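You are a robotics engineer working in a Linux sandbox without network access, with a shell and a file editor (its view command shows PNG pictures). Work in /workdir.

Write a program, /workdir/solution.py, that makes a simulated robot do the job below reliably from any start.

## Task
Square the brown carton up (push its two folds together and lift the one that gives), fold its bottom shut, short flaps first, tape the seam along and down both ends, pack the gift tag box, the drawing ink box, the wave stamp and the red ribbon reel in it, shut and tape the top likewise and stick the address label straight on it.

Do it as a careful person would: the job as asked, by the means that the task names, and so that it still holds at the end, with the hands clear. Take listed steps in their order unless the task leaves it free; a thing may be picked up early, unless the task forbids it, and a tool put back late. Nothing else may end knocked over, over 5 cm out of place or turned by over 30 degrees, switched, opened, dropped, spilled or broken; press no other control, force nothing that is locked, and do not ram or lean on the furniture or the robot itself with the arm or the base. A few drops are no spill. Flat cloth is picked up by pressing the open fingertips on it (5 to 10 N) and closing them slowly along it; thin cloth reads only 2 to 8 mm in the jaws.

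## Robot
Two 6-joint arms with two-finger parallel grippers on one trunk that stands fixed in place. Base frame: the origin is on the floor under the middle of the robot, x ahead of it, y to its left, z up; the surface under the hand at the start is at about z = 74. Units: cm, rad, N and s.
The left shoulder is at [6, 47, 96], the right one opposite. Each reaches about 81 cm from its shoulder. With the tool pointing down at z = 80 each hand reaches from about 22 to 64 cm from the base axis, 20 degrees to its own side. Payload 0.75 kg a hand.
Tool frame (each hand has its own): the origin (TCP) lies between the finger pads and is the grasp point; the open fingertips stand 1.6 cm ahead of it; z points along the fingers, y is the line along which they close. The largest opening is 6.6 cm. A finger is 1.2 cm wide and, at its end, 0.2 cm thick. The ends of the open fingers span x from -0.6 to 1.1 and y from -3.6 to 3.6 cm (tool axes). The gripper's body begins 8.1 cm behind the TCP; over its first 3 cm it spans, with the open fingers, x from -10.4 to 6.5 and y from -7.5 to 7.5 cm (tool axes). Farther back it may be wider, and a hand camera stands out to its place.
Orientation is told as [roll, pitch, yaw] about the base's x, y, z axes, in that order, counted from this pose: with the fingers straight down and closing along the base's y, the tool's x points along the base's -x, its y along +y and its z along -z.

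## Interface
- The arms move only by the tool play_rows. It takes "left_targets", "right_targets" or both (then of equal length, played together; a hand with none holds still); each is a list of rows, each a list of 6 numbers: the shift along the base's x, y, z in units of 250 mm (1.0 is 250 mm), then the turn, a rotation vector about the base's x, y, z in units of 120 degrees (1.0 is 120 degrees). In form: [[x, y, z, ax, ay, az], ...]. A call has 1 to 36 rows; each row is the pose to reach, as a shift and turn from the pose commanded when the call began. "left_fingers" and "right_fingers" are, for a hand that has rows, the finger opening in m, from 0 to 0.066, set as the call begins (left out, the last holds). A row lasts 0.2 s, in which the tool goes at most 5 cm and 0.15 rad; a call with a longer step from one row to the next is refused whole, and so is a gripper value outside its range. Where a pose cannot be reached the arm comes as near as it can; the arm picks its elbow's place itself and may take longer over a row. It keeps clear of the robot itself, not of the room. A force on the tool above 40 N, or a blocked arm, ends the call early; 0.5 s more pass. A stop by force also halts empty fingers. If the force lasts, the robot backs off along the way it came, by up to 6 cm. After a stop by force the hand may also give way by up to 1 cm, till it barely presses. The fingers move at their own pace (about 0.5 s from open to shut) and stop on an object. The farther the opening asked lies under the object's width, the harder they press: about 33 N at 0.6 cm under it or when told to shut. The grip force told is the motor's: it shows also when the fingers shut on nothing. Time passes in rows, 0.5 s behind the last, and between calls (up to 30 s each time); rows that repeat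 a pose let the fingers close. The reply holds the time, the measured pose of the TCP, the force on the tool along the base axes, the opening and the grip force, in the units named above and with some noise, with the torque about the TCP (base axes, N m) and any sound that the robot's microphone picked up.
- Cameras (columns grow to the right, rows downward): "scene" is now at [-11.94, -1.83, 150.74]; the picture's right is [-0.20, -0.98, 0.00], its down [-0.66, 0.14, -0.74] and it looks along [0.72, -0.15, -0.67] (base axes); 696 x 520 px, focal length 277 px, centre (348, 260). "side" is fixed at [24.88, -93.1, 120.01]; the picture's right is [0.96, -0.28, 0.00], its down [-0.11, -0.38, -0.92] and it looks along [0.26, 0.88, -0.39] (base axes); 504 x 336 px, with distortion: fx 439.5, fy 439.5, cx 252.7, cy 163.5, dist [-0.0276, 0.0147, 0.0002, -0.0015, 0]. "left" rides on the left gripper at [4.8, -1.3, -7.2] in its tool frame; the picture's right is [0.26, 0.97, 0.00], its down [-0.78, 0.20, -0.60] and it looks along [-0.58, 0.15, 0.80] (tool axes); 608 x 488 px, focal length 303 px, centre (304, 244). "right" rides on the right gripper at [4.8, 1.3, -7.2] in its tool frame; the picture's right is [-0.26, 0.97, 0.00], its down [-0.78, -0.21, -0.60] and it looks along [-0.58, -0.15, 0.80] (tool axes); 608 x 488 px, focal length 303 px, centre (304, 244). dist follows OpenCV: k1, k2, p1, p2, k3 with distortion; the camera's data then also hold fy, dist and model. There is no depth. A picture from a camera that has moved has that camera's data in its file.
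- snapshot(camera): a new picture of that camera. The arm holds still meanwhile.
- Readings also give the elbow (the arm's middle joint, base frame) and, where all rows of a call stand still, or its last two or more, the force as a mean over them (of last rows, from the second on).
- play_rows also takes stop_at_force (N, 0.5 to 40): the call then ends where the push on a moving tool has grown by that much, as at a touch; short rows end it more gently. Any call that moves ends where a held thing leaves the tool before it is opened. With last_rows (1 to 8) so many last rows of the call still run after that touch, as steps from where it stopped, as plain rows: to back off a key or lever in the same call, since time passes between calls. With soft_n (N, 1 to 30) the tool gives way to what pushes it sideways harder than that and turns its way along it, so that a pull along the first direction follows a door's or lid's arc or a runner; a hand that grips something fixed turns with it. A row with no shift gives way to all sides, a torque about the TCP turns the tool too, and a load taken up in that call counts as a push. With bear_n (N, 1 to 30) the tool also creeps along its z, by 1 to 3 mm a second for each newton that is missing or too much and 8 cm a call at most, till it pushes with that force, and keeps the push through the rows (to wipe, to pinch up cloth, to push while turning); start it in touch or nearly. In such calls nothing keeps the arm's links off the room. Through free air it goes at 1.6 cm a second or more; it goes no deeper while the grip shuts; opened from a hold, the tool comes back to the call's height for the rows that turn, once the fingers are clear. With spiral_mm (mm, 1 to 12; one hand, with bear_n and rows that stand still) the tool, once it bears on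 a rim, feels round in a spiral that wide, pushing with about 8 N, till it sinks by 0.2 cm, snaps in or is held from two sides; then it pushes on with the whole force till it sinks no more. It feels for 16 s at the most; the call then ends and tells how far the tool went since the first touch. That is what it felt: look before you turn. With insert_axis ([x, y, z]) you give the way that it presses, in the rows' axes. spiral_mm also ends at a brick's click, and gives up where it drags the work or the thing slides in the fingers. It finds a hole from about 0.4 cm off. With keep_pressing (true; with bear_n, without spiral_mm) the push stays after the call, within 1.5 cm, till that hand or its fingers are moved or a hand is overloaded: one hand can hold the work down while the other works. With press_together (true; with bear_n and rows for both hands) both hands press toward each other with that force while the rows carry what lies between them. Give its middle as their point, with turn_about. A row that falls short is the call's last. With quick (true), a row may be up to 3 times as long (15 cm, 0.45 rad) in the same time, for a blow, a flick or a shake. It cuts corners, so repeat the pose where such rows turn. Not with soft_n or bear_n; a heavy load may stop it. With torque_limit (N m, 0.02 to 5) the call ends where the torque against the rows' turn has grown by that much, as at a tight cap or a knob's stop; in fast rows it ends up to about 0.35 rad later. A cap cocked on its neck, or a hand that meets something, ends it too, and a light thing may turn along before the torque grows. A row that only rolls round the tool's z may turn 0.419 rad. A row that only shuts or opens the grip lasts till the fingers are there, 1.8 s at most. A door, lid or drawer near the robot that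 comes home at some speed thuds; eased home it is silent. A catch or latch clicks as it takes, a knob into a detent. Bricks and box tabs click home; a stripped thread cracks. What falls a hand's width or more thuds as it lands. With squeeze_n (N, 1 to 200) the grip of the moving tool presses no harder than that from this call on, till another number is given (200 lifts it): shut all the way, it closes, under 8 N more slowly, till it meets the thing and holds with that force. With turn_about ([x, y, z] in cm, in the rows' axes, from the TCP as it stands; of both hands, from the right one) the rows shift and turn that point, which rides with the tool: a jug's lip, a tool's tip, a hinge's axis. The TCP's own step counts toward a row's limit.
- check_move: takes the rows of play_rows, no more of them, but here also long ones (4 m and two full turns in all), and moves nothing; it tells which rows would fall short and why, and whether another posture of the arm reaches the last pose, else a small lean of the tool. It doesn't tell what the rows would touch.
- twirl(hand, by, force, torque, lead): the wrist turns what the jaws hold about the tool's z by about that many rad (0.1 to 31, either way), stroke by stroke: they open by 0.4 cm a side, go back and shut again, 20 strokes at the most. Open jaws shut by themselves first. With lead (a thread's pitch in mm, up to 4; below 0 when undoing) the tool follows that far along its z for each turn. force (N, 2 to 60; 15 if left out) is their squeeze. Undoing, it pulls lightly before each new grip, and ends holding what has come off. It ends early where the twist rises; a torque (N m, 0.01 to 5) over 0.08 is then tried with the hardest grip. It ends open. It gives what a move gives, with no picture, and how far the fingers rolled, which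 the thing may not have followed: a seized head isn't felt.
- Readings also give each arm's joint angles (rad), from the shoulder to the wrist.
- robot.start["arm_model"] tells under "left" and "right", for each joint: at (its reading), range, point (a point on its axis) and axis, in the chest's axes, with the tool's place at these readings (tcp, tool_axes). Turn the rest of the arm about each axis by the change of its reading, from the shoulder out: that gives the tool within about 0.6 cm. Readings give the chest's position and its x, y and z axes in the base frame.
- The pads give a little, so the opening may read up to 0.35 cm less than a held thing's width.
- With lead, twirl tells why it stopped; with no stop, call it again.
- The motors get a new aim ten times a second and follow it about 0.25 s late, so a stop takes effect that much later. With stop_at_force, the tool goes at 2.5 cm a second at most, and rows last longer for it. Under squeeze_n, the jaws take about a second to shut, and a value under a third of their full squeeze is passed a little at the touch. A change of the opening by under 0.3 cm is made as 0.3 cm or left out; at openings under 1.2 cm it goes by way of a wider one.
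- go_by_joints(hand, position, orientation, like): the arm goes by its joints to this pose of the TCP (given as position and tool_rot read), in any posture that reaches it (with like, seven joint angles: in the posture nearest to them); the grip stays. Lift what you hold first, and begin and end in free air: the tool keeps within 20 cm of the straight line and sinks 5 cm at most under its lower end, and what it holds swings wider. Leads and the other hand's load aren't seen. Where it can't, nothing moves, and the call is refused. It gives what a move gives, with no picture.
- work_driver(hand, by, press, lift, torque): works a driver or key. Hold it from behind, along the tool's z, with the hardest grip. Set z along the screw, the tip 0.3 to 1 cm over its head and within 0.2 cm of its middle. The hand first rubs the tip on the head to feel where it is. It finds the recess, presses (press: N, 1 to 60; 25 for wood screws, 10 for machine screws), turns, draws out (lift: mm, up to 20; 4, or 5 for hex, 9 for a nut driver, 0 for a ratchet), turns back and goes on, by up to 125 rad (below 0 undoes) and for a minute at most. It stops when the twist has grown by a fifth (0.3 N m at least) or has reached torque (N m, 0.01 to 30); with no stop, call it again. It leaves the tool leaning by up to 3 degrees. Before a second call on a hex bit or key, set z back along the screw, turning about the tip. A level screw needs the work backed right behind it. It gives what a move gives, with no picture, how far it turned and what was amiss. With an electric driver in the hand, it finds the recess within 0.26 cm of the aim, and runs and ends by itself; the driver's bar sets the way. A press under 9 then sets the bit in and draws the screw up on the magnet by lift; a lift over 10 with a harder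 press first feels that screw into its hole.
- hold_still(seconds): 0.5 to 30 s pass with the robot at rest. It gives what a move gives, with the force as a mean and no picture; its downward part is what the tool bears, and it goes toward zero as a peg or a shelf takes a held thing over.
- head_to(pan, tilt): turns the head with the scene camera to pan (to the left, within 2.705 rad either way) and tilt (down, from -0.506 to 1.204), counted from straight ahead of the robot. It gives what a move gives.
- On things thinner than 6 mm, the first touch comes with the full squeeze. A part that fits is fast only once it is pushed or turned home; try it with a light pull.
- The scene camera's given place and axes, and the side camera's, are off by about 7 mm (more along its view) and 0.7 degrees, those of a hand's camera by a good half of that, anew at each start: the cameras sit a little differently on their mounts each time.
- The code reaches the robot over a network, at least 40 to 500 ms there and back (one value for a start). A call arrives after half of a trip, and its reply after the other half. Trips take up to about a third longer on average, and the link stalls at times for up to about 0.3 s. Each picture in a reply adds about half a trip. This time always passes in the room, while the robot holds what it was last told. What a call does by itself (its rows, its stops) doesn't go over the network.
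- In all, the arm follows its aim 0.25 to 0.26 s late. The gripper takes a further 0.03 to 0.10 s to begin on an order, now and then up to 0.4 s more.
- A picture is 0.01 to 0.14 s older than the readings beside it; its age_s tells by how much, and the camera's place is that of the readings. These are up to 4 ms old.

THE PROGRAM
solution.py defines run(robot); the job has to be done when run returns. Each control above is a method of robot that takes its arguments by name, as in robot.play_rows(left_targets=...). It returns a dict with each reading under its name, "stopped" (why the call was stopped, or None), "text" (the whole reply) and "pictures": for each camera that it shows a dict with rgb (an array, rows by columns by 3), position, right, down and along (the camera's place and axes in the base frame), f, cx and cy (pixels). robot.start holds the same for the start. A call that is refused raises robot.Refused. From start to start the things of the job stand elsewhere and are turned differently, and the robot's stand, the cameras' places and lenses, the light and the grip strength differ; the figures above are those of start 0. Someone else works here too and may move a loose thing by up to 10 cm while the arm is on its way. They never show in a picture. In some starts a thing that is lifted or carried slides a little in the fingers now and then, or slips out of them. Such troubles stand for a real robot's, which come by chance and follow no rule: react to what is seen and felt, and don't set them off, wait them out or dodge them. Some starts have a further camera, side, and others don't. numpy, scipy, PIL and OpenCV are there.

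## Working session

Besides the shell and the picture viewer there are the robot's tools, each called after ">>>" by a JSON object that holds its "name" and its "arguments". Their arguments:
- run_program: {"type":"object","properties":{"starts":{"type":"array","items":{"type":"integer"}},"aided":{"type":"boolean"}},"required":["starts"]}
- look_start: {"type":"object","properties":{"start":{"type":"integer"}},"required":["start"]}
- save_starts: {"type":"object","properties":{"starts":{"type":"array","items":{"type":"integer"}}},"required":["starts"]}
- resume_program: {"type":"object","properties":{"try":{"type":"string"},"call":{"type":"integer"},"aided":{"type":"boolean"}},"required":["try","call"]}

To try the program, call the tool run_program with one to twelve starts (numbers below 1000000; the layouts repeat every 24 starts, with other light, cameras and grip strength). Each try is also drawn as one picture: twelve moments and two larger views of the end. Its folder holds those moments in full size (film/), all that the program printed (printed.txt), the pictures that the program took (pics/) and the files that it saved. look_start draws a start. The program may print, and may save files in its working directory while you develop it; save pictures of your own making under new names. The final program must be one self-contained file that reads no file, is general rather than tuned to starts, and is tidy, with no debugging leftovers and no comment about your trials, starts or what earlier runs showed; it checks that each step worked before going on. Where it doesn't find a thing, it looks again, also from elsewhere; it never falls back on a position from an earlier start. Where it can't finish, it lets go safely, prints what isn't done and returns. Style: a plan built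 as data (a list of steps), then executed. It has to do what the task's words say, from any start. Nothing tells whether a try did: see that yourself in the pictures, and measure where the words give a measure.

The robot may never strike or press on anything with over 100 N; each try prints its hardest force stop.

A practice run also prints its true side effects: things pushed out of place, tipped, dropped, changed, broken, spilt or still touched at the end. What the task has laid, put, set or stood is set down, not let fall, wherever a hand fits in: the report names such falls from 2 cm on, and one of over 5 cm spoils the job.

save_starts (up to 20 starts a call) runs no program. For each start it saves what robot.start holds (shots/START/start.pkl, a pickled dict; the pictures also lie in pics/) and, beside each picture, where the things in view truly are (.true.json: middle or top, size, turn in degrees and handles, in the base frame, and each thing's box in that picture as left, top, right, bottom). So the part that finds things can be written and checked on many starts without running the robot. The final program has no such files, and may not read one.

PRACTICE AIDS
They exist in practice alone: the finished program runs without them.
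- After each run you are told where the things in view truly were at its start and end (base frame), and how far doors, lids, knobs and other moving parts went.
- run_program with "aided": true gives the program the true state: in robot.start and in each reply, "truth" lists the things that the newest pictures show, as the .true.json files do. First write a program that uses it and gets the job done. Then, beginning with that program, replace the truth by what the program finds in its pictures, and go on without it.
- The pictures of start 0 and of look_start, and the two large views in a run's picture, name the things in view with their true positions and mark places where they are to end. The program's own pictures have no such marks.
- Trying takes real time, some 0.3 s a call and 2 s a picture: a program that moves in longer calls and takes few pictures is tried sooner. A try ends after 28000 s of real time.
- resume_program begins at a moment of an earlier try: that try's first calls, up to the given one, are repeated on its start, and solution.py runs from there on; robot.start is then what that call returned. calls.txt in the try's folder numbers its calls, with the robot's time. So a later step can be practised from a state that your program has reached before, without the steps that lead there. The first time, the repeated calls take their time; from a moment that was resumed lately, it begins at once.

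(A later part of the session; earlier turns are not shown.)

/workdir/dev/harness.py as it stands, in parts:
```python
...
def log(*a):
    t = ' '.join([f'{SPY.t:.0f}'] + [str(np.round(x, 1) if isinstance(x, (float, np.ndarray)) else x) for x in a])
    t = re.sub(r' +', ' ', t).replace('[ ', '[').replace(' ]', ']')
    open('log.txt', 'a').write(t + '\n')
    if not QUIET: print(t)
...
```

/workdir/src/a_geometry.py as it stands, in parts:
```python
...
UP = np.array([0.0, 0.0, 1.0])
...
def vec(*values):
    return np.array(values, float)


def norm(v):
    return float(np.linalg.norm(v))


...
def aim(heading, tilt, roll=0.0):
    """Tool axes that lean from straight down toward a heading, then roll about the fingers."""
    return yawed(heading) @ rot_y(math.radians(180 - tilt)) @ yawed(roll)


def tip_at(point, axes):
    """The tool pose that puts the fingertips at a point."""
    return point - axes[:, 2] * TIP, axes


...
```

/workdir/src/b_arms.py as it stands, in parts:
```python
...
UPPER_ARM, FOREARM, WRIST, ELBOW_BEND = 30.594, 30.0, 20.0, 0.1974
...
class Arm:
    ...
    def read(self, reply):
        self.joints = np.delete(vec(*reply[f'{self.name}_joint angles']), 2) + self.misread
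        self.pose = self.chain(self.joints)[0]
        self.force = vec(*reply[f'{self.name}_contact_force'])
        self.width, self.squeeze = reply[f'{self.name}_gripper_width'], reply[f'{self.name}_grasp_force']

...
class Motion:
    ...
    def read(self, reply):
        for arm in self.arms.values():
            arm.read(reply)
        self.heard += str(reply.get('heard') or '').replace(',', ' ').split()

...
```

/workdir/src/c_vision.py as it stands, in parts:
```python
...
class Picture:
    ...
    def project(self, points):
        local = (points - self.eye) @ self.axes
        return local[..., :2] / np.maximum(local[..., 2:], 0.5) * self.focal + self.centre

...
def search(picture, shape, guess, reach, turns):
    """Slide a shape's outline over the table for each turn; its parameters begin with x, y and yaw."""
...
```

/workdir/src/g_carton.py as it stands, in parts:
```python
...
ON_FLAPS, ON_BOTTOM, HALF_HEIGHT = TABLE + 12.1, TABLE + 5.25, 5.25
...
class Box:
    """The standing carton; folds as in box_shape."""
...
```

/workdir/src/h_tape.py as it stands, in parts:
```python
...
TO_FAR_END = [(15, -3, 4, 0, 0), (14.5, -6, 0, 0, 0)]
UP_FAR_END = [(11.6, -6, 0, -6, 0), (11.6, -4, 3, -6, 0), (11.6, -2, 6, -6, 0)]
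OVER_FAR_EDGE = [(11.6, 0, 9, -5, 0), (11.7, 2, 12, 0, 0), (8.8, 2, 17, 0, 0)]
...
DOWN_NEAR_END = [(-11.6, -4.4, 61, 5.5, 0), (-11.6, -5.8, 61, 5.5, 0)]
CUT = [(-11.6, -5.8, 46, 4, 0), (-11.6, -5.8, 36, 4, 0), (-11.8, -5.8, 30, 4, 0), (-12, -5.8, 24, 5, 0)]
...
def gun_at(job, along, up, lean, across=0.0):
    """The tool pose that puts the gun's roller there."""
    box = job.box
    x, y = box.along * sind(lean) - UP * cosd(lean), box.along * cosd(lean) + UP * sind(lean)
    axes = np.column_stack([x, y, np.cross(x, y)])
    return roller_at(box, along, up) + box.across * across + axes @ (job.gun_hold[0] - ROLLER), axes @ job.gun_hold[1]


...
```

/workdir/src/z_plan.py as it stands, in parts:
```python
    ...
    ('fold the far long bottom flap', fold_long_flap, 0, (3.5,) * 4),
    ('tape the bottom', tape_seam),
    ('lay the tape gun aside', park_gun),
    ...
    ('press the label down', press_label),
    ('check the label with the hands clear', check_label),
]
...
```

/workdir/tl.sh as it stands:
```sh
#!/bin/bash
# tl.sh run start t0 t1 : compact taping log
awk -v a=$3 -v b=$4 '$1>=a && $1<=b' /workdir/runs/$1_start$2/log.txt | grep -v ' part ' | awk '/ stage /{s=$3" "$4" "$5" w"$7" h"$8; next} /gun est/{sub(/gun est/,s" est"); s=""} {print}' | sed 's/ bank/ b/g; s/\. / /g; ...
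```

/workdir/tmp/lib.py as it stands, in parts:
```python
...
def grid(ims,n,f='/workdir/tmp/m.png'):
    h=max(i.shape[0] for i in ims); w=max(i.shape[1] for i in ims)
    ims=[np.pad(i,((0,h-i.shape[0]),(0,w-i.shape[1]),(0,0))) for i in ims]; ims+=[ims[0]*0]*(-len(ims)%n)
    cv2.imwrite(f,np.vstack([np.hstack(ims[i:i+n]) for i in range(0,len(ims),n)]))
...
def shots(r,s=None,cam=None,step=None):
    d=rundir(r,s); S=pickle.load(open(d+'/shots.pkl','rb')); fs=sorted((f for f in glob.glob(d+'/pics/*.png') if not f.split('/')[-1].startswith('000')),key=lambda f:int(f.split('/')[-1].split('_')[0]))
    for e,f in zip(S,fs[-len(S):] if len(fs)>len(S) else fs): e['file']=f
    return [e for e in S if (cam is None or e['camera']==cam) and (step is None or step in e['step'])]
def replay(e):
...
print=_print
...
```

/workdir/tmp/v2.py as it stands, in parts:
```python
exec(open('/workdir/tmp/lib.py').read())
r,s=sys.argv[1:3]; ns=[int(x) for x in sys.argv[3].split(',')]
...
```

```bash
cd /workdir && awk '$2>=633 && $2<=662' runs/092_start4/trace.txt | cut -c1-200; cat > tmp/re.py <<'E'
exec(open('/workdir/tmp/lib.py').read())
e=[e for e in shots(92,2) if e['step']=='tape the bottom'][8]
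job,_=replay(e)
span=lambda arm,p: norm(p[0]-p[1][:,2]*WRIST-arm.shoulder+arm.offset)
for z in (ON_FLAPS,ON_BOTTOM):
  for (x,y,h) in [(44,-9,-29),(46,-9,-29),(44,-7,-29),(44,-11,-29),(42,-9,-29),(46.4,-6.6,-28),(44,-9,-22),(44,-9,-36),(44.2,-12.3,-30),(45.7,-13.2,-29),(44,-10.5,-29)]:
    box=job.box=Box(vec(x,y,z),h)
    R=[span(job.right,gun_at(job,*s[:3])) for s in [(15,2,12)]+TO_FAR_END+UP_FAR_END[:1]+[OVER_FAR_EDGE[1]]+DOWN_NEAR_END[-1:]+CUT[-1:]]
    L=[span(job.left,tip_at(box.top-box.along*4,aim(h-28,45)))]+[span(job.left,tip_at(box.top+box.along*a+box.across*c,aim(h-65,55))) for a,c in ((0,5.2),(1.7,1.2))]
    print(z,x,y,h,np.round(R,1),np.round(L,1))
E
python3 tmp/re.py
```

```text
431 633 tape_seam>start_tape>move R [59.2 -12.9 112.4] d[-0.2 0.1 0.4] F[-7 -4 -8] w2.2
432 634 start_tape>settle>stay R [59.2 -12.9 112.4] d[-0 0.1 0.3] F[2 -0 -1] w2.2
433 635 start_tape>settle>stay R [59.2 -12.9 112.4] d[-0 0.1 -0.1] F[2 1 -2] w2.2
435 636 tape_seam>start_tape>move R [59.2 -12.9 112.4] d[-0.2 -0.4 -1.7] F[-9 -5 -8] w2.2
436 637 start_tape>settle>stay R [59.2 -12.9 112.4] d[-0.5 -0.4 -1.4] F[-2 -2 -7] w2.2
437 638 start_tape>settle>stay R [59.2 -12.9 112.4] d[-0.8 -0.3 -1.1] F[2 1 -6] w2.2
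438 639 start_tape>settle>stay R [59.2 -12.9 112.4] d[-1.2 -0.5 -1.6] F[1 0 -3] w2.2
440 642 start_tape>roll_tape>move R [61.6 -14.2 107.3] d[-1.8 -0.4 -1.4] F[-9 -4 -8] w2.2
442 644 attempt>recover>stay L [42.6 -3.4 91.8] d[0 -0.2 0.7] F[-1 2 8] w6.61 R [61.5 -14.3 107.3] d[-0.8 -0.3 -1.6] F[-6 -2 -5] w2.2
443 645 recover>shift>move L [41.8 -2.2 95.2] d[0 -0.2 -0.3] F[5 -5 -1] w6.61
444 646 recover>lift>move L [41.7 -2.4 95.9] d[0 0 0] F[1 -1 1] w6.61 R [59.1 -15.5 103.3] d[0 0 0] F[-8 -3 -6] w2.2
445 648 attempt>recover>stay L [41.7 -2.4 95.9] d[0.1 0 0.2] F[5 -6 -1] w6.61 R [59.1 -15.5 103.3] d[0.2 0.2 0.2] F[2 2 -4] w2.2
446 649 recover>lift>move L [41.7 -2.3 96.2] d[0 0 0] F[1 -1 1] w6.61 R [57.6 -16.1 101.7] d[0 0 0] F[2 1 -2] w2.2
447 651 attempt>recover>stay L [41.7 -2.3 96.2] d[0.1 -0 0.6] F[4 -6 -1] w6.61 R [57.6 -16.1 101.7] d[0.1 0.1 -0.1] F[6 3 -3] w2.2
448 652 recover>lift>move L [41.6 -2.3 96.9] d[0 0 0] F[-0 0 1] w6.61 R [55.5 -16.9 101.3] d[0 0 0] F[2 1 -1] w2.2
449 654 attempt>recover>stay L [41.6 -2.3 96.9] d[0.1 -0.1 0.7] F[3 -4 -2] w6.61 R [55.5 -16.9 101.3] d[0 0 -0.1] F[-6 -3 -7] w2.2
450 655 recover>lift>move L [41.6 -2.3 96.9] d[0.1 -0.1 0.8] F[2 -4 -0] w6.61 R [47.9 -20.4 115.3] d[0.3 0.2 0.6] F[2 1 -6] w2.2
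453 660 find_box>park>travel L [31 27 103] d[0 -0 -0] F[4 -3 0] w6.61 R [34 -52 112] d[0 0.1 -0.2] F[3 -1 -2] w2.2
454 661 park>travel>move L [31 27 103] d[0 -0 0.1] F[3 -3 -0] w6.61 R [34 -52 103] d[-0.2 0 -0.2] F[2 -0 -2] w2.2Traceback (most recent call last):
  File "/workdir/tmp/re.py", line 1, in <module>
    exec(open('/workdir/tmp/lib.py').read())
  File "<string>", line 1, in <module>
    import re
  File "/workdir/tmp/re.py", line 1, in <module>
    exec(open('/workdir/tmp/lib.py').read())
  File "<string>", line 1, in <module>
    from .decoder import JSONDecoder, JSONDecodeError
    from json import scanner
    NUMBER_RE = re.compile(
AttributeError: module 're' has no attribute 'compile' (consider renaming '/workdir/tmp/re.py' since it has the same name as the standard library module named 're' and prevents importing that standard library module)
```

```bash
cd /workdir && mv tmp/re.py tmp/reach1.py; rm -rf tmp/__pycache__; python3 tmp/reach1.py; grep -A12 '^#44[468] ' runs/092_start4/text.txt | grep -i '^#\|stopp\|right_pos' | cut -c1-330; grep '^44[4-6]\b\|^ *44[4-6]' runs/092_start4/calls.txt | cut -c1-400
```

```text
86.1 44 -9 -29 [56.2 56.2 55.8 54.2 54.8 47.1 45.4] [50.  54.3 56.7]
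86.1 46 -9 -29 [57.7 57.8 57.5 55.8 56.2 47.  45.9] [51.1 55.8 58.2]
86.1 44 -7 -29 [57.  56.9 56.5 54.9 55.7 49.  47.1] [48.4 53.1 55.4]
86.1 44 -11 -29 [55.5 55.5 55.2 53.5 54.  45.1 43.7] [51.7 55.5 58.1]
86.1 42 -9 -29 [54.8 54.6 54.1 52.5 53.4 47.3 44.9] [49.  52.8 55.3]
86.1 46.4 -6.6 -28 [59.2 59.3 59.  57.4 57.7 48.6 47.7] [49.4 54.4 56.7]
86.1 44 -9 -22 [57.9 58.4 58.2 56.4 56.2 42.2 42.8] [50.4 52.  55. ]
86.1 44 -9 -36 [54.6 54.  53.4 52.1 53.5 51.9 48.1] [49.9 56.7 58.7]
86.1 44.2 -12.3 -30 [55.  55.  54.7 52.9 53.4 44.5 43.1] [52.8 56.9 59.4]
86.1 45.7 -13.2 -29 [56.1 56.3 56.1 54.3 54.4 42.9 42.4] [54.4 58.2 60.8]
86.1 44 -10.5 -29 [55.7 55.7 55.4 53.7 54.2 45.6 44.1] [51.2 55.2 57.8]
79.25 44 -9 -29 [52.7 53.3 53.3 51.6 51.2 46.3 42.5] [49.  53.7 56.2]
79.25 46 -9 -29 [54.3 55.  55.1 53.3 52.7 46.2 43.1] [50.1 55.3 57.7]
79.25 44 -7 -29 [53.6 54.  54.  52.4 52.1 48.3 44.3] [47.3 52.5 54.9]
79.25 44 -11 -29 [51.9 52.6 52.7 50.9 50.3 44.3 40.7] [50.7 55.  57.6]
79.25 42 -9 -29 [51.2 51.6 51.5 49.9 49.7 46.5 42. ] [48.  52.2 54.8]
79.25 46.4 -6.6 -28 [55.9 56.5 56.6 54.9 54.3 47.9 44.9] [48.4 53.8 56.2]
79.25 44 -9 -22 [54.5 55.6 55.8 53.9 52.6 41.3 39.7] [49.4 51.4 54.4]
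79.25 44 -9 -36 [51.  51.  50.8 49.3 49.8 51.1 45.4] [48.9 56.2 58.2]
79.25 44.2 -12.3 -30 [51.4 52.  52.1 50.3 49.7 43.7 40. ] [51.9 56.3 58.9]
79.25 45.7 -13.2 -29 [52.5 53.4 53.6 51.7 50.8 42.  39.3] [53.5 57.7 60.3]
79.25 44 -10.5 -29 [52.1 52.7 52.8 51.  50.5 44.8 41.1] [50.3 54.7 57.2]
#444 play_rows t: 646.4
right_position: [59.08, -15.27, 102.98]
#446 play_rows t: 649.1
right_position: [57.6, -15.9, 101.39]
#448 play_rows t: 652.1
right_position: [55.54, -16.75, 101.11]
444 646.4 s play_rows
445 647.8 s play_rows
446 649.1 s play_rows
```

```bash
cd /workdir && awk '/^#44[0-9] |^#450 /{p=1;print;next} /^#/{p=0} p&&/right_pos|right_tool|right_joint|right_cont|stopped|taken|reach|stops so/' runs/092_start4/text.txt | cut -c1-420 | awk '/^#/{printf "\n%s ",$1;next}{sub(/right_/,"");printf "%s; ",$0}'; echo; grep -i 'hardest\|force stop' runs/09[12]*/printed.txt | head; grep -h 'passed its limit' runs/08[6-9]*/log.txt runs/09*/log.txt | grep STOP | cut -c1-100
```

```text
#440 position: [59.85, -14.46, 105.44]; tool_rot: [-0.006, -0.63, 1.115]; contact_force: [-8.9, -3.8, -7.8]; joint angles: [0.426, 0.712, 0.0, 0.63, 0.396, 1.306, -0.696]; 
#441 
#442 position: [60.76, -14.28, 105.3]; tool_rot: [-0.042, -0.656, 1.134]; contact_force: [-5.5, -2.3, -4.8]; joint angles: [0.422, 0.724, 0.0, 0.627, 0.396, 1.262, -0.717]; 
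#443 position: [60.78, -14.28, 105.28]; tool_rot: [-0.04, -0.658, 1.134]; contact_force: [-4.3, -2.3, -4.9]; joint angles: [0.422, 0.724, 0.0, 0.627, 0.396, 1.262, -0.717]; 
#444 position: [59.08, -15.27, 102.98]; tool_rot: [0.053, -0.559, 1.078]; contact_force: [-7.6, -3.1, -6.1]; joint angles: [0.421, 0.716, 0.0, 0.682, 0.384, 1.335, -0.686]; stops so far: 1, the hardest at 40 N; stopped in row 4 (right hand): the force on the tool passed its limit at 40 N (the readings are from after the stop); the commanded pose is now the measured one; 
#445 position: [59.31, -15.09, 103.1]; tool_rot: [0.045, -0.574, 1.082]; contact_force: [2.1, 1.9, -4.5]; joint angles: [0.421, 0.714, 0.0, 0.684, 0.391, 1.318, -0.693]; stops so far: 1, the hardest at 40 N; 
#446 position: [57.6, -15.9, 101.39]; tool_rot: [0.11, -0.494, 1.053]; contact_force: [1.5, 0.7, -2.0]; joint angles: [0.421, 0.693, 0.0, 0.757, 0.384, 1.363, -0.677]; stops so far: 2, the hardest at 40 N; stopped in row 4 (right hand): the force on the tool passed its limit at 40 N (the readings are from after the stop); the commanded pose is now the measured one; 
#447 position: [57.71, -15.83, 101.34]; tool_rot: [0.108, -0.499, 1.051]; contact_force: [6.1, 2.8, -2.6]; joint angles: [0.421, 0.693, 0.0, 0.761, 0.387, 1.353, -0.679]; stops so far: 2, the hardest at 40 N; 
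#448 position: [55.54, -16.75, 101.11]; tool_rot: [0.18, -0.415, 1.019]; contact_force: [1.8, 1.0, -0.9]; joint angles: [0.421, 0.667, 0.0, 0.796, 0.384, 1.442, -0.642]; stops so far: 3, the hardest at 40 N; stopped in row 4 (right hand): the force on the tool passed its limit at 40 N (the readings are from after the stop); the commanded pose is now the measured one; 
#449 position: [55.59, -16.72, 101.13]; tool_rot: [0.18, -0.417, 1.019]; contact_force: [-5.6, -2.6, -6.8]; joint angles: [0.421, 0.668, 0.0, 0.796, 0.384, 1.442, -0.644]; stops so far: 3, the hardest at 40 N; 
#450 position: [48.3, -20.06, 115.67]; tool_rot: [0.176, -0.429, 1.019]; contact_force: [2.0, 1.4, -5.9]; joint angles: [0.417, 0.415, 0.0, 0.728, 0.391, 1.728, -0.527]; stops so far: 3, the hardest at 40 N; 
1128 STOP stopped in row 4 (right hand): the force on the tool passed its limit at 46 N (the reading
646 STOP stopped in row 4 (right hand): the force on the tool passed its limit at 40 N (the readings
649 STOP stopped in row 4 (right hand): the force on the tool passed its limit at 40 N (the readings
652 STOP stopped in row 4 (right hand): the force on the tool passed its limit at 40 N (the readings
```

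```bash
cd /workdir && grep -n '^def \|^[A-Z_, ]* = ' src/f_handling.py | cut -c1-150; sed -n '/^def gun_grasp/,$p' src/f_handling.py | head -120; grep -n 'def take_gun' -B32 -A75 src/f_handling.py | cut -d- -f2- | cut -c1-170 | head -130
```

```text
5:GUN_GRIP, GUN_CENTRE = vec(4.5, 0, -0.5), vec(9.4, 1.8, 0)
6:GUN_HULL = np.vstack([cuboid((-6.5, 24.7), (-4.4, 1), (-2.9, 2.9)), drum(12.6, 2.5, 5.3, (-2.9, 2.9), 8)])
7:GUN_WEIGHT = 4.4
8:GRASP_CHOICES = ({}, dict(tilts=(-8, 8, 30, 42, 47), beyonds=(-1.8, 1.8)),
10:WORKING_GRIPS, CARRYING_GRIPS = ((42, 180), (47, 180), (36, 180)), ((42, 180), (15, 0), (5, 0))
13:def hand_points(width):
19:def obstacles(job, but=None):
33:def clearance(points, blocks):
55:def span(goods, askew):
60:def opening_for(goods, askew=0):
64:def merit(job, hand, goods, place, grasp):
77:def best_grasp(job, hand, goods, place, tilts=(20, 8, 30, 42), askews=(0,), beyonds=(0,)):
86:def without_carton(job, picture):
93:def search_goods(job, goods):
108:def know_place(job, goods):
113:def look_closely(job, hand, goods):
129:def close_in(job, hand, goods, grasp):
150:def pick(job, hand, goods, **choices):
175:def check_hold(job, hand):
180:def put(job, hand, place):
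193:def room_for(job, goods, place):
198:def drag(job, ways, force):
205:def raking_way(goods, place, by, axes):
211:def plan_rake(job, goods):
231:def rake(job, goods):
251:def free_place(job, hand, spots):
271:def is_aside(job, goods):
275:def shelf_spots(job):
279:def set_down(job, hand):
285:def move_one(job, hands, waiting):
300:def move_aside(job, hands):
311:def gun_way(place, grip):
317:def easiest(arm, ways):
322:def take_gun(job, grips=WORKING_GRIPS):
353:def lay_gun(job, place):
365:def park_gun(job):
370:def return_gun(job):
        if worth > 0.3:
            job.park(OTHER[hand])
            if pick(job, hand, goods, **choices):
                set_down(job, hand)
            return True
    if 'left' in hands:
        rake(job, goods)
    return 'left' in hands


def move_aside(job, hands):
    """Carry the goods out of the carton's way to the right."""
    for _ in range(16):
        for goods in job.goods:
            know_place(job, goods)
        waiting = [goods for goods in job.goods if not is_aside(job, goods)]
        if not waiting or not move_one(job, hands, waiting):
            return
    raise Trouble('the goods are still in the way')


def gun_way(place, grip):
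    """From above the lying gun down to its handle.  grip: the hand's tilt and roll."""
    pose = at_height(place, GUN_MIDDLE) + yawed(place[2]) @ GUN_GRIP, aim(place[2], *grip)
    return [shifted(pose, UP * 8), pose]


def easiest(arm, ways):
    """The key of the first way that leaves the joints room enough, else of the one that leaves most."""
    return max(ways, key=lambda key: min(arm.posture_for([shifted(ways[key][0], UP * 3)] + ways[key])[0], 0.12))


322:def take_gun(job, grips=WORKING_GRIPS):
    arm = job.right
    if arm.load is not None:
        return
    for _ in range(4):
        planned = job.gun
        grip = easiest(arm, {grip: gun_way(planned, grip) for grip in grips})
        job.travel({'right': gun_way(planned, grip)}, job.floor, {'right': 5.5})
        job.gun = find_gun(job.look('right'), planned, 12)
        t = SPY.fresh.get('blue tape gun')
        log('gun', grip, planned, job.gun, t and (t['handles'], t['yaw']))
        if job.gun is None:
            job.gun = next((found for picture in views(job) if (found := find_gun(picture, planned, 16)) is not None), planned)
        elif norm(job.gun[:2] - planned[:2]) < 3.5 and abs(job.gun[2] - planned[2]) < 8:
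            break
    else:
        raise Trouble('the tape gun is not to be found')
    pose = gun_way(job.gun, grip)[1]
    job.move({'right': shifted(pose, UP * 3.5)}, speed=10)
    job.settle('right')
    job.move({'right': pose}, speed=6, hold=1)
    job.grip('right', 0, 5, squeeze_n=200)
    if not 1.6 < arm.width < 3.0:
        raise Trouble(f'the tape gun is not rightly in the fingers ({arm.width} cm)')
    if job.gun_home is None:
        job.gun_home = job.gun
    arm.load, job.gun, job.gun_grip = (GUN_HULL - GUN_GRIP) @ aim(0, *grip), None, grip
    job.gun_hold = vec(4.7, 0, 0), aim(0, grip[0] + 4, grip[1])
    job.shift('right', UP * 4, speed=6, push={'right': UP * GUN_WEIGHT})


def lay_gun(job, place):
    """Lay the gun down at a place; turned a little about its middle, if the wrist would have to pass its dead point."""
    places = {turn: place + (yawed(place[2]) - yawed(place[2] + turn)) @ GUN_CENTRE + UP * turn for turn in (0, 5, 10, -5, 15, -10, 20, -15, -20)}
    place = places[easiest(job.right, {turn: gun_way(turned, job.gun_grip) for turn, turned in places.items()})]
    pose = gun_way(place, job.gun_grip)[1]
    job.travel({'right': [shifted(pose, UP * 5), pose]}, job.floor + 1.5, push={'right': UP * GUN_WEIGHT})
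    job.move({'right': shifted(pose, UP * 0.6)}, speed=4, push={'right': NONE}, hold=1)
    job.right.load, job.gun = None, place
    job.grip('right', 5.5)
    job.shift('right', UP * 6 - level(place[2]) * job.gun_grip[0] / 20, speed=8)


def park_gun(job):
    take_gun(job, CARRYING_GRIPS)
    lay_gun(job, vec(job.edge + 12, -63, 0))


def return_gun(job):
    take_gun(job)
    lay_gun(job, job.gun_home)
```

```bash
cd /workdir && cat > tmp/gw.py <<'E'
import glob,re,numpy as np
num=r'(-?[\d.]+)'
for d in sorted(glob.glob('/workdir/runs/09[12]_*')):
    T=open(d+'/text.txt').read()
    g=[float(b) for a,b in re.findall(r'right_gripper_width: ([\d.]+)\nright_grasp_force: ([\d.]+)',T) if 2.1<float(a)<2.25 and float(b)>8]
    if not g: continue
    L=[l for l in open(d+'/log.txt') if ' part ' not in l]
    out=[];cur=None;n=0
    for l in L:
        m=re.search(r'stage '+num+' '+num+' '+num+' w '+num,l)
        if m: cur=[float(x) for x in m.groups()]; continue
        m=re.search(r'gun est \[([^\]]*)\].*TRUE \[([^\]]*)\].*lean '+num+r' F \[([^\]]*)\]',l)
        if m and cur:
            e,t,F=[np.array([float(x) for x in m[i].split()]) for i in (1,2,4)]
            if cur[0]==15: n+=1
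            if cur[2]==61 and cur[1]==-5.8 or cur[2] in (53,54,55,56,57,59) :
                out.append(f'{cur[3]:.1f} {float(m[3])-cur[2]:3.0f} {t[2]-e[2]:4.1f}')
                if cur[2]==61: break
            cur=None
    print(d[14:].replace('_start','/'),f'g{np.median(g):.0f}',' | '.join(out[:5]))
E
python3 tmp/gw.py
```

```text
091/11 g32 2.2  -1 -0.5 | 2.2  -1 -0.9 | 2.2  -3 -1.2 | 2.2  -3 -1.3
091/13 g28 2.2   1 -0.6 | 2.2   0 -0.9 | 2.2  -3 -1.4 | 2.2  -3 -1.4
091/14 g25 2.2   1 -0.8 | 2.2   0 -1.4 | 2.3  -3 -2.0 | 2.3  -6 -2.6
091/15 g26 2.2   1 -0.5 | 2.2  -3 -1.4 | 2.3  -4 -1.7 | 2.3  -5 -2.1
091/17 g33 2.2   1 -0.1 | 2.2   0 -0.4 | 2.2  -1 -0.7 | 2.2  -2 -0.8
091/18 g22 2.2   1 -0.9 | 2.2  -2 -1.9 | 2.3  -5 -2.5 | 2.3  -5 -2.4
091/19 g33 2.2   0 -0.3 | 2.2  -2 -0.8 | 2.2  -3 -1.0 | 2.2  -4 -1.2
091/20 g33 2.2   0 -0.4 | 2.2  -1 -0.8 | 2.2  -2 -1.0 | 2.2  -2 -1.2
091/21 g23 2.2  -1 -1.2 | 2.2   0 -1.4 | 2.3  -3 -2.1 | 2.4  -6 -2.7
091/23 g33 2.2   1  0.0 | 2.2  -1 -0.5 | 2.2  -2 -0.7 | 2.2  -2 -0.7
091/9 g33 2.2   0 -0.3 | 2.2  -2 -0.8 | 2.2  -3 -1.1 | 2.2  -3 -1.2
092/10 g33 2.2   1 -0.6 | 2.2  -1 -1.0 | 2.2  -2 -1.3 | 2.2  -2 -1.1 | 2.2  -2 -1.1
092/14 g25 
092/16 g33 2.2   1 -0.3 | 2.2  -2 -1.0 | 2.2  -4 -1.5 | 2.2  -3 -1.3 | 2.2  -4 -1.5
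092/17 g33 2.2   1 -0.5 | 2.2  -1 -1.0 | 2.2  -2 -1.1 | 2.2  -2 -1.2 | 2.2  -2 -1.3
092/18 g22 2.2   0 -1.2 | 2.2  -1 -1.6 | 2.3  -5 -2.2 | 2.4  -5 -2.5 | 2.4  -7 -2.9
092/2 g33 2.2   1 -0.5 | 2.2  -1 -1.0 | 2.2  -2 -1.3 | 2.2  -3 -1.5 | 2.2  -3 -1.5
092/21 g23 2.2  -1 -1.2 | 2.2  -1 -1.6 | 2.3  -4 -2.1 | 2.3  -5 -2.6 | 2.4  -7 -3.0
092/22 g33 2.2   0 -0.7 | 2.2   0 -1.0 | 2.2  -1 -1.1 | 2.2  -3 -1.5 | 2.2  -3 -1.5
092/23 g33 2.2   1 -0.5 | 2.2  -1 -0.9 | 2.2  -2 -1.1 | 2.2  -2 -1.0 | 2.2  -2 -1.2
092/4 g20 2.2  -1 -1.0 | 2.2   0 -1.3 | 2.3  -4 -2.1 | 2.4  -6 -2.5 | 2.4  -7 -1.6
092/6 g30 
092/8 g27 2.2   1 -0.6 | 2.2  -1 -1.0 | 2.2  -3 -1.5 | 2.2  -4 -1.8 | 2.3  -4 -1.9
```

```bash
cd /workdir && ./tl.sh 092 18 1235 1256 130 | grep -v ' box '; echo; ./tl.sh 092 21 1564 1586 130 | grep -v ' box '; echo; ./tl.sh 091 18 625 645 130 | grep -v ' box '; echo; ./tl.sh 092 2 1054 1072 130 | grep -v ' box '; echo;  ./tl.sh 092 8 1114 1134 130 | grep -v ' box '
```

```text
1236 11.6 -6 0 w2.2 h1 est [10.3 -0 -6.5] b 0 TRUE [11.4 -0 -6.8] b 0 yaw 4 lean 1 F [8 6 -4] 0.1 0.7
1238 11.6 -4 3 w2.2 h1 est [10.3 0.2 -4.4] b 0 TRUE [11.5 0.6 -4.6] b -1 yaw 2 lean 4 F [7 7 -5] 0.0 0.2
1240 11.6 -2 6 w2.2 h1 est [10.3 0.2 -2.4] b 0 TRUE [11.4 0.5 -2.5] b -1 yaw 1 lean 7 F [8 5 -6] -0.1 -0.0
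1242 11.6 0 9 w2.2 h1 est [10.1 0.3 0.2] b -1 TRUE [11.3 0.8 0.1] b -2 yaw 0 lean 10 F [6 6 -3] -0.1 -0.0
1244 11.7 2 12 w2.2 h1 est [11.8 -0.6 1.7] b 0 TRUE [11.8 -0.2 1.5] b -1 yaw -2 lean 11 F [3 4 -5] -0.1 -0.2
1247 8.8 2 17 w2.2 h1 est [9 0 2.3] b 0 TRUE [9.1 0.2 2.1] b -1 yaw 0 lean 17 F [2 8 -3] 0.1 -0.1
1248 heard snap, rip
1248 8.4 1.3 18 w2.2 h3 est [8.6 -0.3 1.3] b 0 TRUE [8.5 -0.1 1.1] b -1 yaw -1 lean 18 F [2 7 2] 0.0 -0.3
1250 7 1.3 21 w2.2 h4 est [7.4 -0.6 1.3] b 1 TRUE [7.2 -0.4 1.1] b 0 yaw 0 lean 21 F [2 6 3] 0.0 0.1
1252 5.3 1.3 24 w2.2 h5 est [5.5 -0.2 1.3] b 1 TRUE [5.4 0 1.2] b 0 yaw 0 lean 24 F [2 3 3] 0.0 0.0

1564 14.5 -6 0 w2.2 h1 est [14.5 0.1 -5.9] b -1 TRUE [13.9 0.3 -6.5] b -1 yaw -2 lean -1 F [-3 -4 -3] 0.0 0.0
1566 11.6 -6 0 w2.3 h1 est [10.5 -0.1 -6.6] b 0 TRUE [11.5 0.4 -7.7] b -1 yaw -1 lean 2 F [7 5 -6] 0.1 0.8
1568 11.6 -4 3 w2.3 h1 est [10.3 0.1 -4.5] b 0 TRUE [11.4 0.4 -5.5] b -1 yaw 0 lean 5 F [8 6 -5] 0.0 0.3
1569 11.6 -2 6 w2.3 h1 est [10.3 0.1 -2.3] b 0 TRUE [11.5 0.5 -3.2] b -1 yaw 2 lean 8 F [8 7 -5] -0.1 0.2
1571 11.6 0 9 w2.3 h1 est [10.2 0.2 -0] b 0 TRUE [11.5 0.7 -0.8] b -2 yaw 0 lean 11 F [8 7 -4] 0.0 0.1
1573 11.7 2 12 w2.2 h1 est [11.9 -0.1 2] b 0 TRUE [11.5 -0 1] b -1 yaw 0 lean 11 F [3 5 -5] -0.0 -0.6
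1575 8.8 2 17 w2.2 h1 est [9 0 2.2] b -1 TRUE [8.8 0.2 1.3] b -1 yaw 0 lean 16 F [3 7 -3] 0.0 -0.2
1577 heard snap, rip
1577 8.4 1.3 18 w2.2 h3 est [9 -0.2 2] b 0 TRUE [8.9 0 1.2] b -1 yaw 0 lean 19 F [3 6 4] 0.1 0.0
1578 7 1.3 21 w2.2 h4 est [7.3 -0.7 1.5] b 1 TRUE [7.2 -0.4 1.1] b 0 yaw 1 lean 22 F [2 5 6] 0.1 0.2
1580 5.3 1.3 24 w2.2 h5 est [5.4 -0.2 1.4] b 1 TRUE [5.4 0.1 1.1] b 0 yaw 0 lean 25 F [3 5 4] 0.0 0.0

626 11.6 -6 0 w2.2 h0 est [10.3 0 -6.7] b 0 TRUE [11.7 0.5 -6.7] b -1 yaw -3 lean 1 F [8 6 -4] -0.0 0.7
628 11.6 -4 3 w2.2 h1 est [10.1 -0.2 -4.6] b 0 TRUE [11.4 0.3 -4.7] b -1 yaw -1 lean 4 F [6 2 -6] -0.0 0.4
630 11.6 -2 6 w2.2 h1 est [10 0.3 -1.9] b 0 TRUE [11.6 1 -1.9] b -2 yaw -1 lean 8 F [6 4 -6] -0.0 0.3
632 11.6 0 9 w2.2 h1 est [9.8 0.5 0.2] b -1 TRUE [11.1 0.9 0.3] b -2 yaw 0 lean 10 F [3 2 -5] -0.1 -0.2
633 11.7 2 12 w2.2 h1 est [11.7 -0.3 1.7] b -1 TRUE [12 -0.2 1.8] b -1 yaw -1 lean 12 F [1 2 -7] -0.0 -0.8
636 8.8 2 17 w2.2 h1 est [9.1 -0.4 2.3] b 0 TRUE [9.3 -0.1 2.2] b -1 yaw -2 lean 17 F [4 8 -0] 0.1 -0.2
638 heard snap, rip
638 8.4 1.3 18 w2.2 h3 est [8.8 -0.4 1.5] b 0 TRUE [9 -0.1 1.4] b -1 yaw -2 lean 18 F [2 6 3] 0.1 -0.3
639 7 1.3 21 w2.2 h4 est [7.2 -0.4 1.2] b 0 TRUE [7.4 -0.2 1.3] b 0 yaw -1 lean 21 F [2 7 6] 0.1 -0.1
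641 5.3 1.3 24 w2.2 h5 est [5.4 -0.4 1.2] b 1 TRUE [5.8 -0.1 1.3] b 1 yaw 0 lean 25 F [2 7 6] 0.1 0.2

1054 14.5 -6 0 w2.2 h1 est [14.5 0.3 -5.8] b -1 TRUE [14.7 0.1 -5.8] b -1 yaw 4 lean 0 F [-2 -1 -3] 0.1 -0.1
1056 11.6 -6 0 w2.2 h1 est [10.6 -0.2 -6.9] b 0 TRUE [11.5 0.3 -7] b -1 yaw -2 lean 0 F [10 7 -4] -0.1 0.2
1058 heard rip, snap, rip
1058 11.6 -4 3 w2.2 h4 est [10.5 -0.1 -4.6] b 0 TRUE [11.6 0.4 -4.7] b -1 yaw -2 lean 4 F [10 6 -4] 0.0 0.1
1060 11.6 -2 6 w2.2 h5 est [10.5 -0.1 -2.3] b 0 TRUE [11.5 0.4 -2.5] b -1 yaw -1 lean 6 F [8 5 -4] 0.0 0.1
1061 11.6 0 9 w2.2 h6 est [10.5 0.1 -0.3] b 0 TRUE [11.6 0.4 -0.4] b -1 yaw 0 lean 10 F [4 2 -7] -0.1 -0.2
1063 11.7 2 12 w2.2 h6 est [11.6 -0.1 2.3] b 0 TRUE [12 -0 2.2] b 0 yaw 0 lean 12 F [2 1 -8] 0.0 -0.2
1066 8.8 2 17 w2.2 h6 est [9 0.1 2.2] b 0 TRUE [9.3 0.4 2.1] b -1 yaw -1 lean 17 F [3 8 -2] 0.0 -0.2
1067 8.4 1.3 18 w2.2 h7 est [8.5 -0.5 1.2] b 0 TRUE [8.8 -0.2 1.2] b 0 yaw 0 lean 18 F [2 7 2] 0.0 -0.3
1069 7 1.3 21 w2.2 h8 est [7.4 -0.4 1.3] b 1 TRUE [7.6 -0.3 1.2] b 1 yaw 1 lean 21 F [3 6 5] 0.0 0.1
1070 5.3 1.3 24 w2.2 h9 est [5.5 -0.2 1.3] b 1 TRUE [6 -0.1 1.1] b 1 yaw 0 lean 25 F [2 5 4] 0.0 0.0

1114 14.5 -6 0 w2.2 h1 est [14.6 0.1 -5.9] b -1 TRUE [14.7 0 -6] b -1 yaw 1 lean 0 F [-3 -5 -4] 0.1 0.1
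1116 11.6 -6 0 w2.2 h1 est [10.7 0.1 -6.9] b 0 TRUE [11.6 0.3 -7.1] b -1 yaw 1 lean 1 F [11 6 -5] -0.0 0.1
1118 heard rip, snap, rip
1118 11.6 -4 3 w2.2 h4 est [10.6 -0 -4.6] b 0 TRUE [11.5 0.2 -4.8] b -1 yaw 2 lean 4 F [9 6 -6] -0.0 0.4
1119 11.6 -2 6 w2.2 h5 est [10.6 -0.1 -2.3] b 0 TRUE [11.6 0.2 -2.5] b -1 yaw 3 lean 7 F [8 7 -6] 0.0 0.3
1121 11.6 0 9 w2.2 h6 est [10.6 0.1 -0.3] b 0 TRUE [11.5 0.3 -0.4] b -1 yaw 1 lean 10 F [6 4 -6] -0.0 -0.2
1123 11.7 2 12 w2.2 h6 est [11.6 -0.3 2] b 0 TRUE [11.9 -0 1.9] b -1 yaw 0 lean 12 F [1 1 -7] 0.0 0.1
1126 8.8 2 17 w2.2 h6 est [9.1 0.3 2.3] b -1 TRUE [9.5 0.5 2.2] b -2 yaw -1 lean 17 F [4 6 -3] -0.1 -0.5
1127 8.4 1.3 18 w2.2 h7 est [8.5 -0.4 1.2] b 0 TRUE [8.9 -0.4 1.2] b 0 yaw 0 lean 18 F [3 6 1] 0.0 -0.4
1129 7 1.3 21 w2.2 h8 est [7.4 -0.7 1.2] b 1 TRUE [7.6 -0.4 1.2] b 0 yaw -2 lean 21 F [3 4 3] 0.1 0.2
1131 5.3 1.3 24 w2.2 h9 est [5.5 -0.2 1.4] b 1 TRUE [5.9 0 1.1] b 0 yaw -1 lean 25 F [3 4 4] 0.0 0.0
```

```bash
cd /workdir && cat > tmp/v3.py <<'E'
exec(open('/workdir/tmp/lib.py').read())
r=sys.argv[1]; ims=[]
for s in sys.argv[2:]:
    S=[e for e in shots(r,s) if e['camera']=='right' and 'hands clear' in e['step']]
    if not S: continue
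    job,pic=replay(S[0]); b=job.box
    P=pic.project(np.array([b.middle+b.along*10.35+b.across*c+UP*z for c in (-8,8) for z in (-6,6)]+[b.top+b.along*3]))
    m=(P.min(0)+P.max(0))/2; h=(P.max(0)-P.min(0)).max()/2+5; sc=140/h
    M=np.float32([[sc,0,140-m[0]*sc],[0,sc,140-m[1]*sc]]); im=cv2.warpAffine(cv2.imread(S[0]['file']),M,(280,280),flags=cv2.INTER_CUBIC)
    im=(255*(im/255)**.7).astype(np.uint8); cv2.putText(im,s,(2,14),0,.5,(0,255,255),1); ims.append(im)
grid(ims,5 if len(ims)<11 else 4)
E
python3 tmp/v3.py 92 18 21 4 2 8 10 16 17 22 23
```

```text
(no output)
```

View /workdir/tmp/m.png

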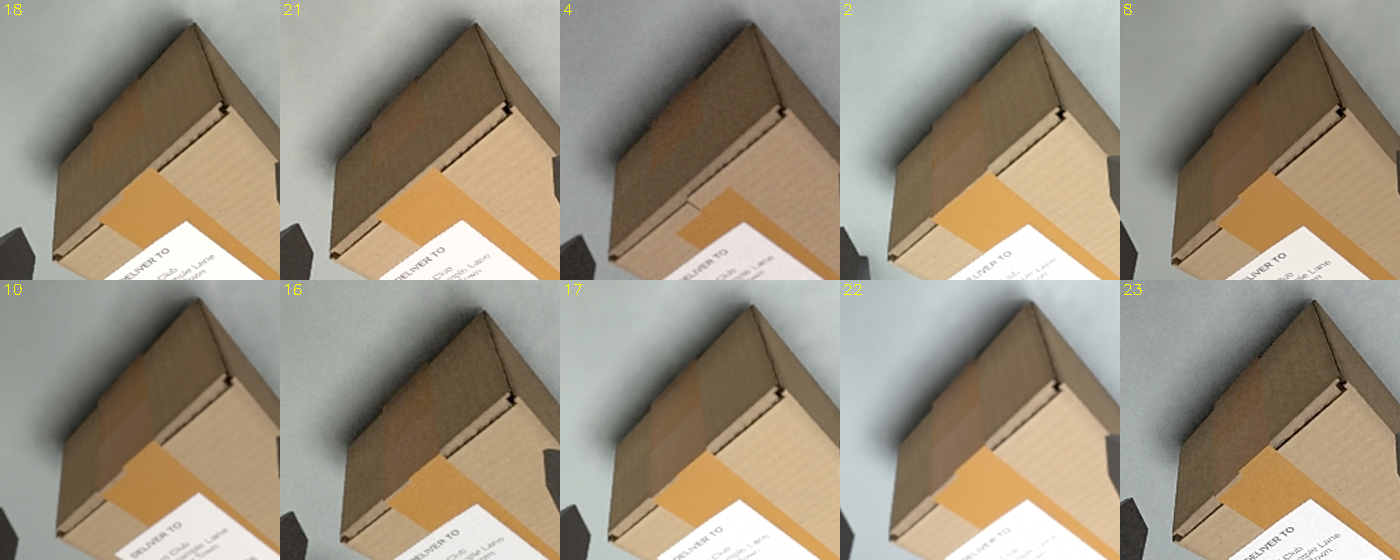

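```bash
cd /workdir && cat > tmp/fe.py <<'E'
import glob,re,sys,numpy as np
num=r'(-?[\d.]+)'
for d in sorted(sum([glob.glob('/workdir/runs/%s_*'%r) for r in sys.argv[1:]],[])):
    T=open(d+'/text.txt').read()
    g=[float(b) for a,b in re.findall(r'right_gripper_width: ([\d.]+)\nright_grasp_force: ([\d.]+)',T) if 2.1<float(a)<2.25 and float(b)>8]
    if not g: continue
    # sounds by time
    snd=[(float(re.search(r't: ([\d.]+)',b)[1]),re.search(r'heard: (.*)',b)[1]) for b in T.split('\n#') if 'heard: ' in b and re.search(r't: ([\d.]+)',b)]
    L=[l for l in open(d+'/log.txt') if ' part ' not in l]
    out=[];cur=None;prev=0
    for l in L:
        m=re.search(r'^(\d+) stage '+num+' '+num+' '+num+' w '+num,l)
        if m: t=int(m[1]); cur=[float(x) for x in m.groups()[1:]]; s=''.join(''.join(w[0] for w in x.replace(',',' ').split()) for tt,x in snd if max(prev,t-3.2)+0.5<tt<=t+0.5); prev=t; continue
        m=re.search(r'gun est \[([^\]]*)\].*TRUE \[([^\]]*)\].*lean '+num+r' F \[([^\]]*)\]',l)
        if m and cur:
            e,tr,F=[np.array([float(x) for x in m[i].split()]) for i in (1,2,4)]
            if cur[0]==14.5: out.append(f'[{tr[0]-e[0]:4.1f}]')
            if cur[0] in (11.6,) : out.append(f'{tr[2]:4.1f} F{F[0]:2.0f} {s:3}|')
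            if cur[0]==11.7: out.append(f'{s:1}|')
            if cur[0]==8.4: out.append(f'{tr[0]:.1f} {s}'); print(d[14:].replace('_start','/').ljust(6),f'{t:4} g{np.median(g):.0f}',' '.join(out)); out=[]
            cur=None
E
python3 tmp/fe.py 091 092
```

```text
091/11  883 g32 [-0.3] -6.7 F11    | -4.5 F10 r  | -2.0 F 9 r  |  0.5 F 6 r  |  | 8.8 r
091/11 1718 g32 [ 0.0] -6.8 F11 r  | -4.4 F10 rsr| -2.3 F10 r  | -0.1 F 4 r  |  | 8.7 
091/13  573 g28 [-0.1] -7.0 F11    | -4.8 F 9 r  | -2.3 F 7 r  | -0.2 F 6 r  |  | 9.2 r
091/13 1191 g28 [ 0.0] -6.8 F 9 r  | -4.8 F10 rsr| -2.6 F 9 r  | -0.1 F 7 r  |  | 9.0 r
091/14  834 g25 [-0.6] -7.2 F 9    | -5.0 F10 r  | -2.9 F 6 r  |  0.1 F 5    |  | 8.7 r
091/14 1602 g25 [ 0.0] -6.8 F 9 r  | -4.5 F10 rsr| -2.1 F 9 r  | -0.2 F 5 r  |  | 8.5 
091/15  619 g26 [ 0.3] -7.1 F10    | -4.9 F 9 r  | -2.6 F 6 r  | -0.5 F 5    |  | 9.2 r
091/15 1218 g26 [ 0.1] -7.1 F10 r  | -5.1 F10 rsr| -2.8 F 8 r  | -0.7 F 7    |  | 9.4 r
091/17  764 g33 [ 0.1] -6.3 F11    | -4.5 F 6 r  | -1.7 F 5 r  |  0.8 F 6    |  | 8.9 r
091/17 1453 g33 [ 0.5] -7.2 F11 r  | -4.9 F10 rsr| -2.8 F 8 r  | -0.6 F 6 r  |  | 9.5 r
091/18  638 g22 [ 0.3] -6.7 F 8    | -4.7 F 6 r  | -1.9 F 6    |  0.3 F 3    |  | 9.0 sr
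091/18  797 g22 [ 0.3] -7.2 F10    | -5.1 F 7    | -2.7 F 5    | [-1.0] -7.2 F 8    | -5.0 F 9 r  | -2.9 F 6 r  | -0.7 F 5    |  | 7.9 sr
091/18  945 g22 [ 0.1] -6.9 F 9    | -4.7 F 7    | -2.4 F 5 r  |  0.1 F 3    |  | 8.8 r
091/18 1110 g22 [ 0.4] -7.1 F10    | -5.1 F 6    | -2.6 F 5    | [-0.8] -7.3 F10    | -5.1 F 8    | -2.8 F 6 r  | -0.6 F 5    |  | 8.3 sr
091/18 1200 g22 [ 0.3] -7.5 F10    | -5.2 F 8    | -3.2 F 5    | [-0.8] -7.7 F 7    | -5.5 F 9    | -3.5 F 5 r  | -1.1 F 3    |  | 8.4 r
091/18 1301 g22 [ 0.3] -8.1 F 9    | -6.0 F 5    | -3.4 F 5    | [-0.7] -8.1 F10    | -6.3 F 5    | -3.4 F 3    | [-2.0] -8.3 F10    | -6.1 F 9    | -4.0 F 7 r  | -1.7 F 4    |  | 7.9 sr
091/19  712 g33 [-0.5] -6.9 F11    | -4.4 F10 r  | -2.3 F 7 r  |  0.4 F 6 r  |  | 8.9 
091/19 1322 g33 [-0.1] -6.2 F11 r  | -4.1 F10 sr | -1.7 F 9 r  |  0.6 F 5    |  | 8.5 
091/20  748 g33 [ 0.1] -6.8 F10    | -4.8 F 7 r  | -2.0 F 8 r  |  0.4 F 3 r  |  | 9.0 r
091/20 1465 g33 [ 0.0] -6.7 F10 r  | -4.5 F10 rsr| -2.4 F 9 r  | -0.0 F 6 r  |  | 9.1 r
091/21  654 g23 [-0.3] -7.1 F10    | -5.1 F 8    | -2.9 F 5    | [-1.2] -7.4 F11    | -5.3 F 8    | -2.7 F 8 r  | -0.7 F 7    |  | 7.6 r
091/21  838 g23 [-0.1] -7.3 F10    | -5.1 F 9    | -2.7 F 5    | [-1.1] -7.4 F10    | -5.2 F10    | -2.9 F 5 r  | -0.6 F 5    |  | 7.9 r
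091/21 1022 g23 [-0.2] -7.3 F10    | -5.0 F 9    | -2.5 F 5    | [-1.3] -7.4 F12    | -5.1 F11 r  | -2.9 F 6    | -0.5 F 4    |  | 7.7 sr
091/21 1178 g23 [-0.2] -7.6 F10    | -5.4 F 8    | -2.7 F 4    | [-1.2] -7.6 F11    | -5.4 F11    | -2.8 F 7 r  | -1.1 F 5    |  | 8.0 sr
091/21 1796 g23 [ 0.0] -6.9 F10 r  | -4.7 F 9    | -2.4 F 9    | -0.2 F 6    |  | 8.7 sr
091/21 1946 g23 [-0.4] -7.4 F 9 r  | -5.0 F 9 r  | -2.8 F 8    | -0.4 F 4    |  | 8.5 sr
091/23  597 g33 [-0.4] -6.9 F11    | -4.9 F 8 r  | -2.6 F 6 r  | -0.1 F 4 r  |  | 9.0 r
091/23 1181 g33 [ 0.1] -7.1 F12 r  | -5.1 F12 rsr| -2.8 F10 r  | -0.6 F 9    |  | 9.6 r
091/9   668 g33 [-0.2] -6.9 F 9    | -4.8 F 7 r  | -2.6 F 5 r  | -0.2 F 5 r  |  | 9.2 r
091/9  1369 g33 [ 0.2] -5.8 F10 r  | -3.6 F10 sr | -1.5 F 9 r  |  1.2 F 2 r  |  | 8.0 
092/10  668 g33 [ 0.1] -6.6 F11    | -4.8 F 9 r  | -1.9 F 9 r  |  0.5 F 6    |  | 8.9 r
092/10 1348 g33 [ 0.0] -6.2 F11 r  | -3.9 F10 sr | -1.8 F 9 r  |  0.6 F 5 r  |  | 8.3 
092/16  743 g33 [ 0.1] -6.6 F11    | -4.8 F 8 r  | -2.1 F 5 r  |  0.4 F 4 rr |  | 9.0 
092/16 1315 g33 [ 0.3] -6.2 F 7 r  | -4.1 F 9 sr | -1.8 F 9 r  |  0.6 F 5    |  | 8.4 
092/17  750 g33 [ 0.2] -6.1 F11    | -4.0 F 9 r  | -1.9 F 7 r  |  1.2 F 1 r  |  | 8.5 
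092/17 1400 g33 [-0.1] -6.7 F11 r  | -4.5 F 9 rsr| -2.2 F 9 r  |  0.0 F 8 r  |  | 8.5 r
092/18  682 g22 [ 0.1] -7.0 F10    | -4.9 F10    | -3.0 F 7    | [-1.0] -7.3 F12    | -5.1 F 9 r  | -2.9 F 7 r  | -0.7 F 6 r  |  | 8.0 r
092/18 1248 g22 [-0.1] -6.8 F 8 r  | -4.6 F 7    | -2.5 F 8    |  0.1 F 6    |  | 8.5 sr
092/2   519 g33 [ 0.3] -7.0 F11    | -4.8 F 9 r  | -2.4 F 8 r  | -0.2 F 4 r  |  | 9.0 r
092/2  1067 g33 [ 0.2] -7.0 F10 r  | -4.7 F10 rsr| -2.5 F 8 r  | -0.4 F 4 r  |  | 8.8 r
092/21  683 g23 [ 0.0] -7.1 F10    | -5.0 F 8    | -2.5 F 9    | [-1.2] -7.2 F11    | -5.0 F10 r  | -2.9 F10 r  | -0.8 F 5 r  |  | 7.8 r
092/21  832 g23 [ 0.5] -6.7 F10    | -4.6 F11    | -2.5 F 6    | [-0.6] -6.9 F11    | -4.8 F10 r  | -2.6 F 6 r  | -0.2 F 4    |  | 7.7 r
092/21  995 g23 [ 0.5] -6.7 F11    | -4.6 F 9    | -2.3 F 5    | [-0.7] -7.0 F10    | -4.6 F10 r  | -2.5 F 5 r  |  0.3 F 4    |  | 8.0 r
092/21 1577 g23 [-0.6] -7.7 F 7 r  | -5.5 F 8    | -3.2 F 8    | -0.8 F 8    |  | 8.9 sr
092/22  568 g33 [-0.4] -6.7 F11    | -4.9 F 9 r  | -2.5 F 7 r  |  0.2 F 5 r  |  | 8.6 r
092/22 1108 g33 [-0.5] -7.1 F 7 r  | -5.1 F 9 rsr| -2.6 F 9 r  | -0.2 F 6 r  |  | 8.5 r
092/23  641 g33 [-0.1] -7.0 F12    | -5.2 F 6 r  | -2.2 F 8 r  | -0.5 F 4 r  |  | 8.7 r
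092/23 1204 g33 [-0.4] -6.9 F10 r  | -4.7 F10 rsr| -2.6 F 9 r  | -0.4 F 6 r  |  | 8.6 r
092/4   765 g20 [-0.4] -7.4 F11    | -5.1 F10    | -2.8 F 9    | [-1.5] -7.5 F12    | -5.2 F12    | -3.1 F 8 r  | -0.2 F 7 r  |  | 7.6 
092/4   991 g20 [-0.1] -7.0 F10    | -4.8 F 8    | -2.7 F 6    | [-1.4] -7.0 F11    | -4.8 F10 r  | -2.8 F 8 r  |  0.4 F 4 r  |  | 7.4 
092/4  1164 g20 [-0.4] -7.5 F12    | -5.0 F12    | -2.6 F11    | [-1.6] -7.5 F13    | -5.0 F13 r  | -2.8 F10 r  | -0.5 F 9 r  |  | 7.2 r
092/4  1753 g20 [-0.6] -6.8 F10 r  | -4.4 F 8    | -2.2 F 9    |  0.1 F 4    |  | 7.8 sr
092/8   561 g27 [ 0.3] -6.0 F10    | -3.9 F 9 r  | -2.0 F 6 r  |  1.2 F 1 r  |  | 8.5 
092/8  1127 g27 [ 0.1] -7.1 F11 r  | -4.8 F 9 rsr| -2.5 F 8 r  | -0.4 F 6 r  |  | 8.9 r
```

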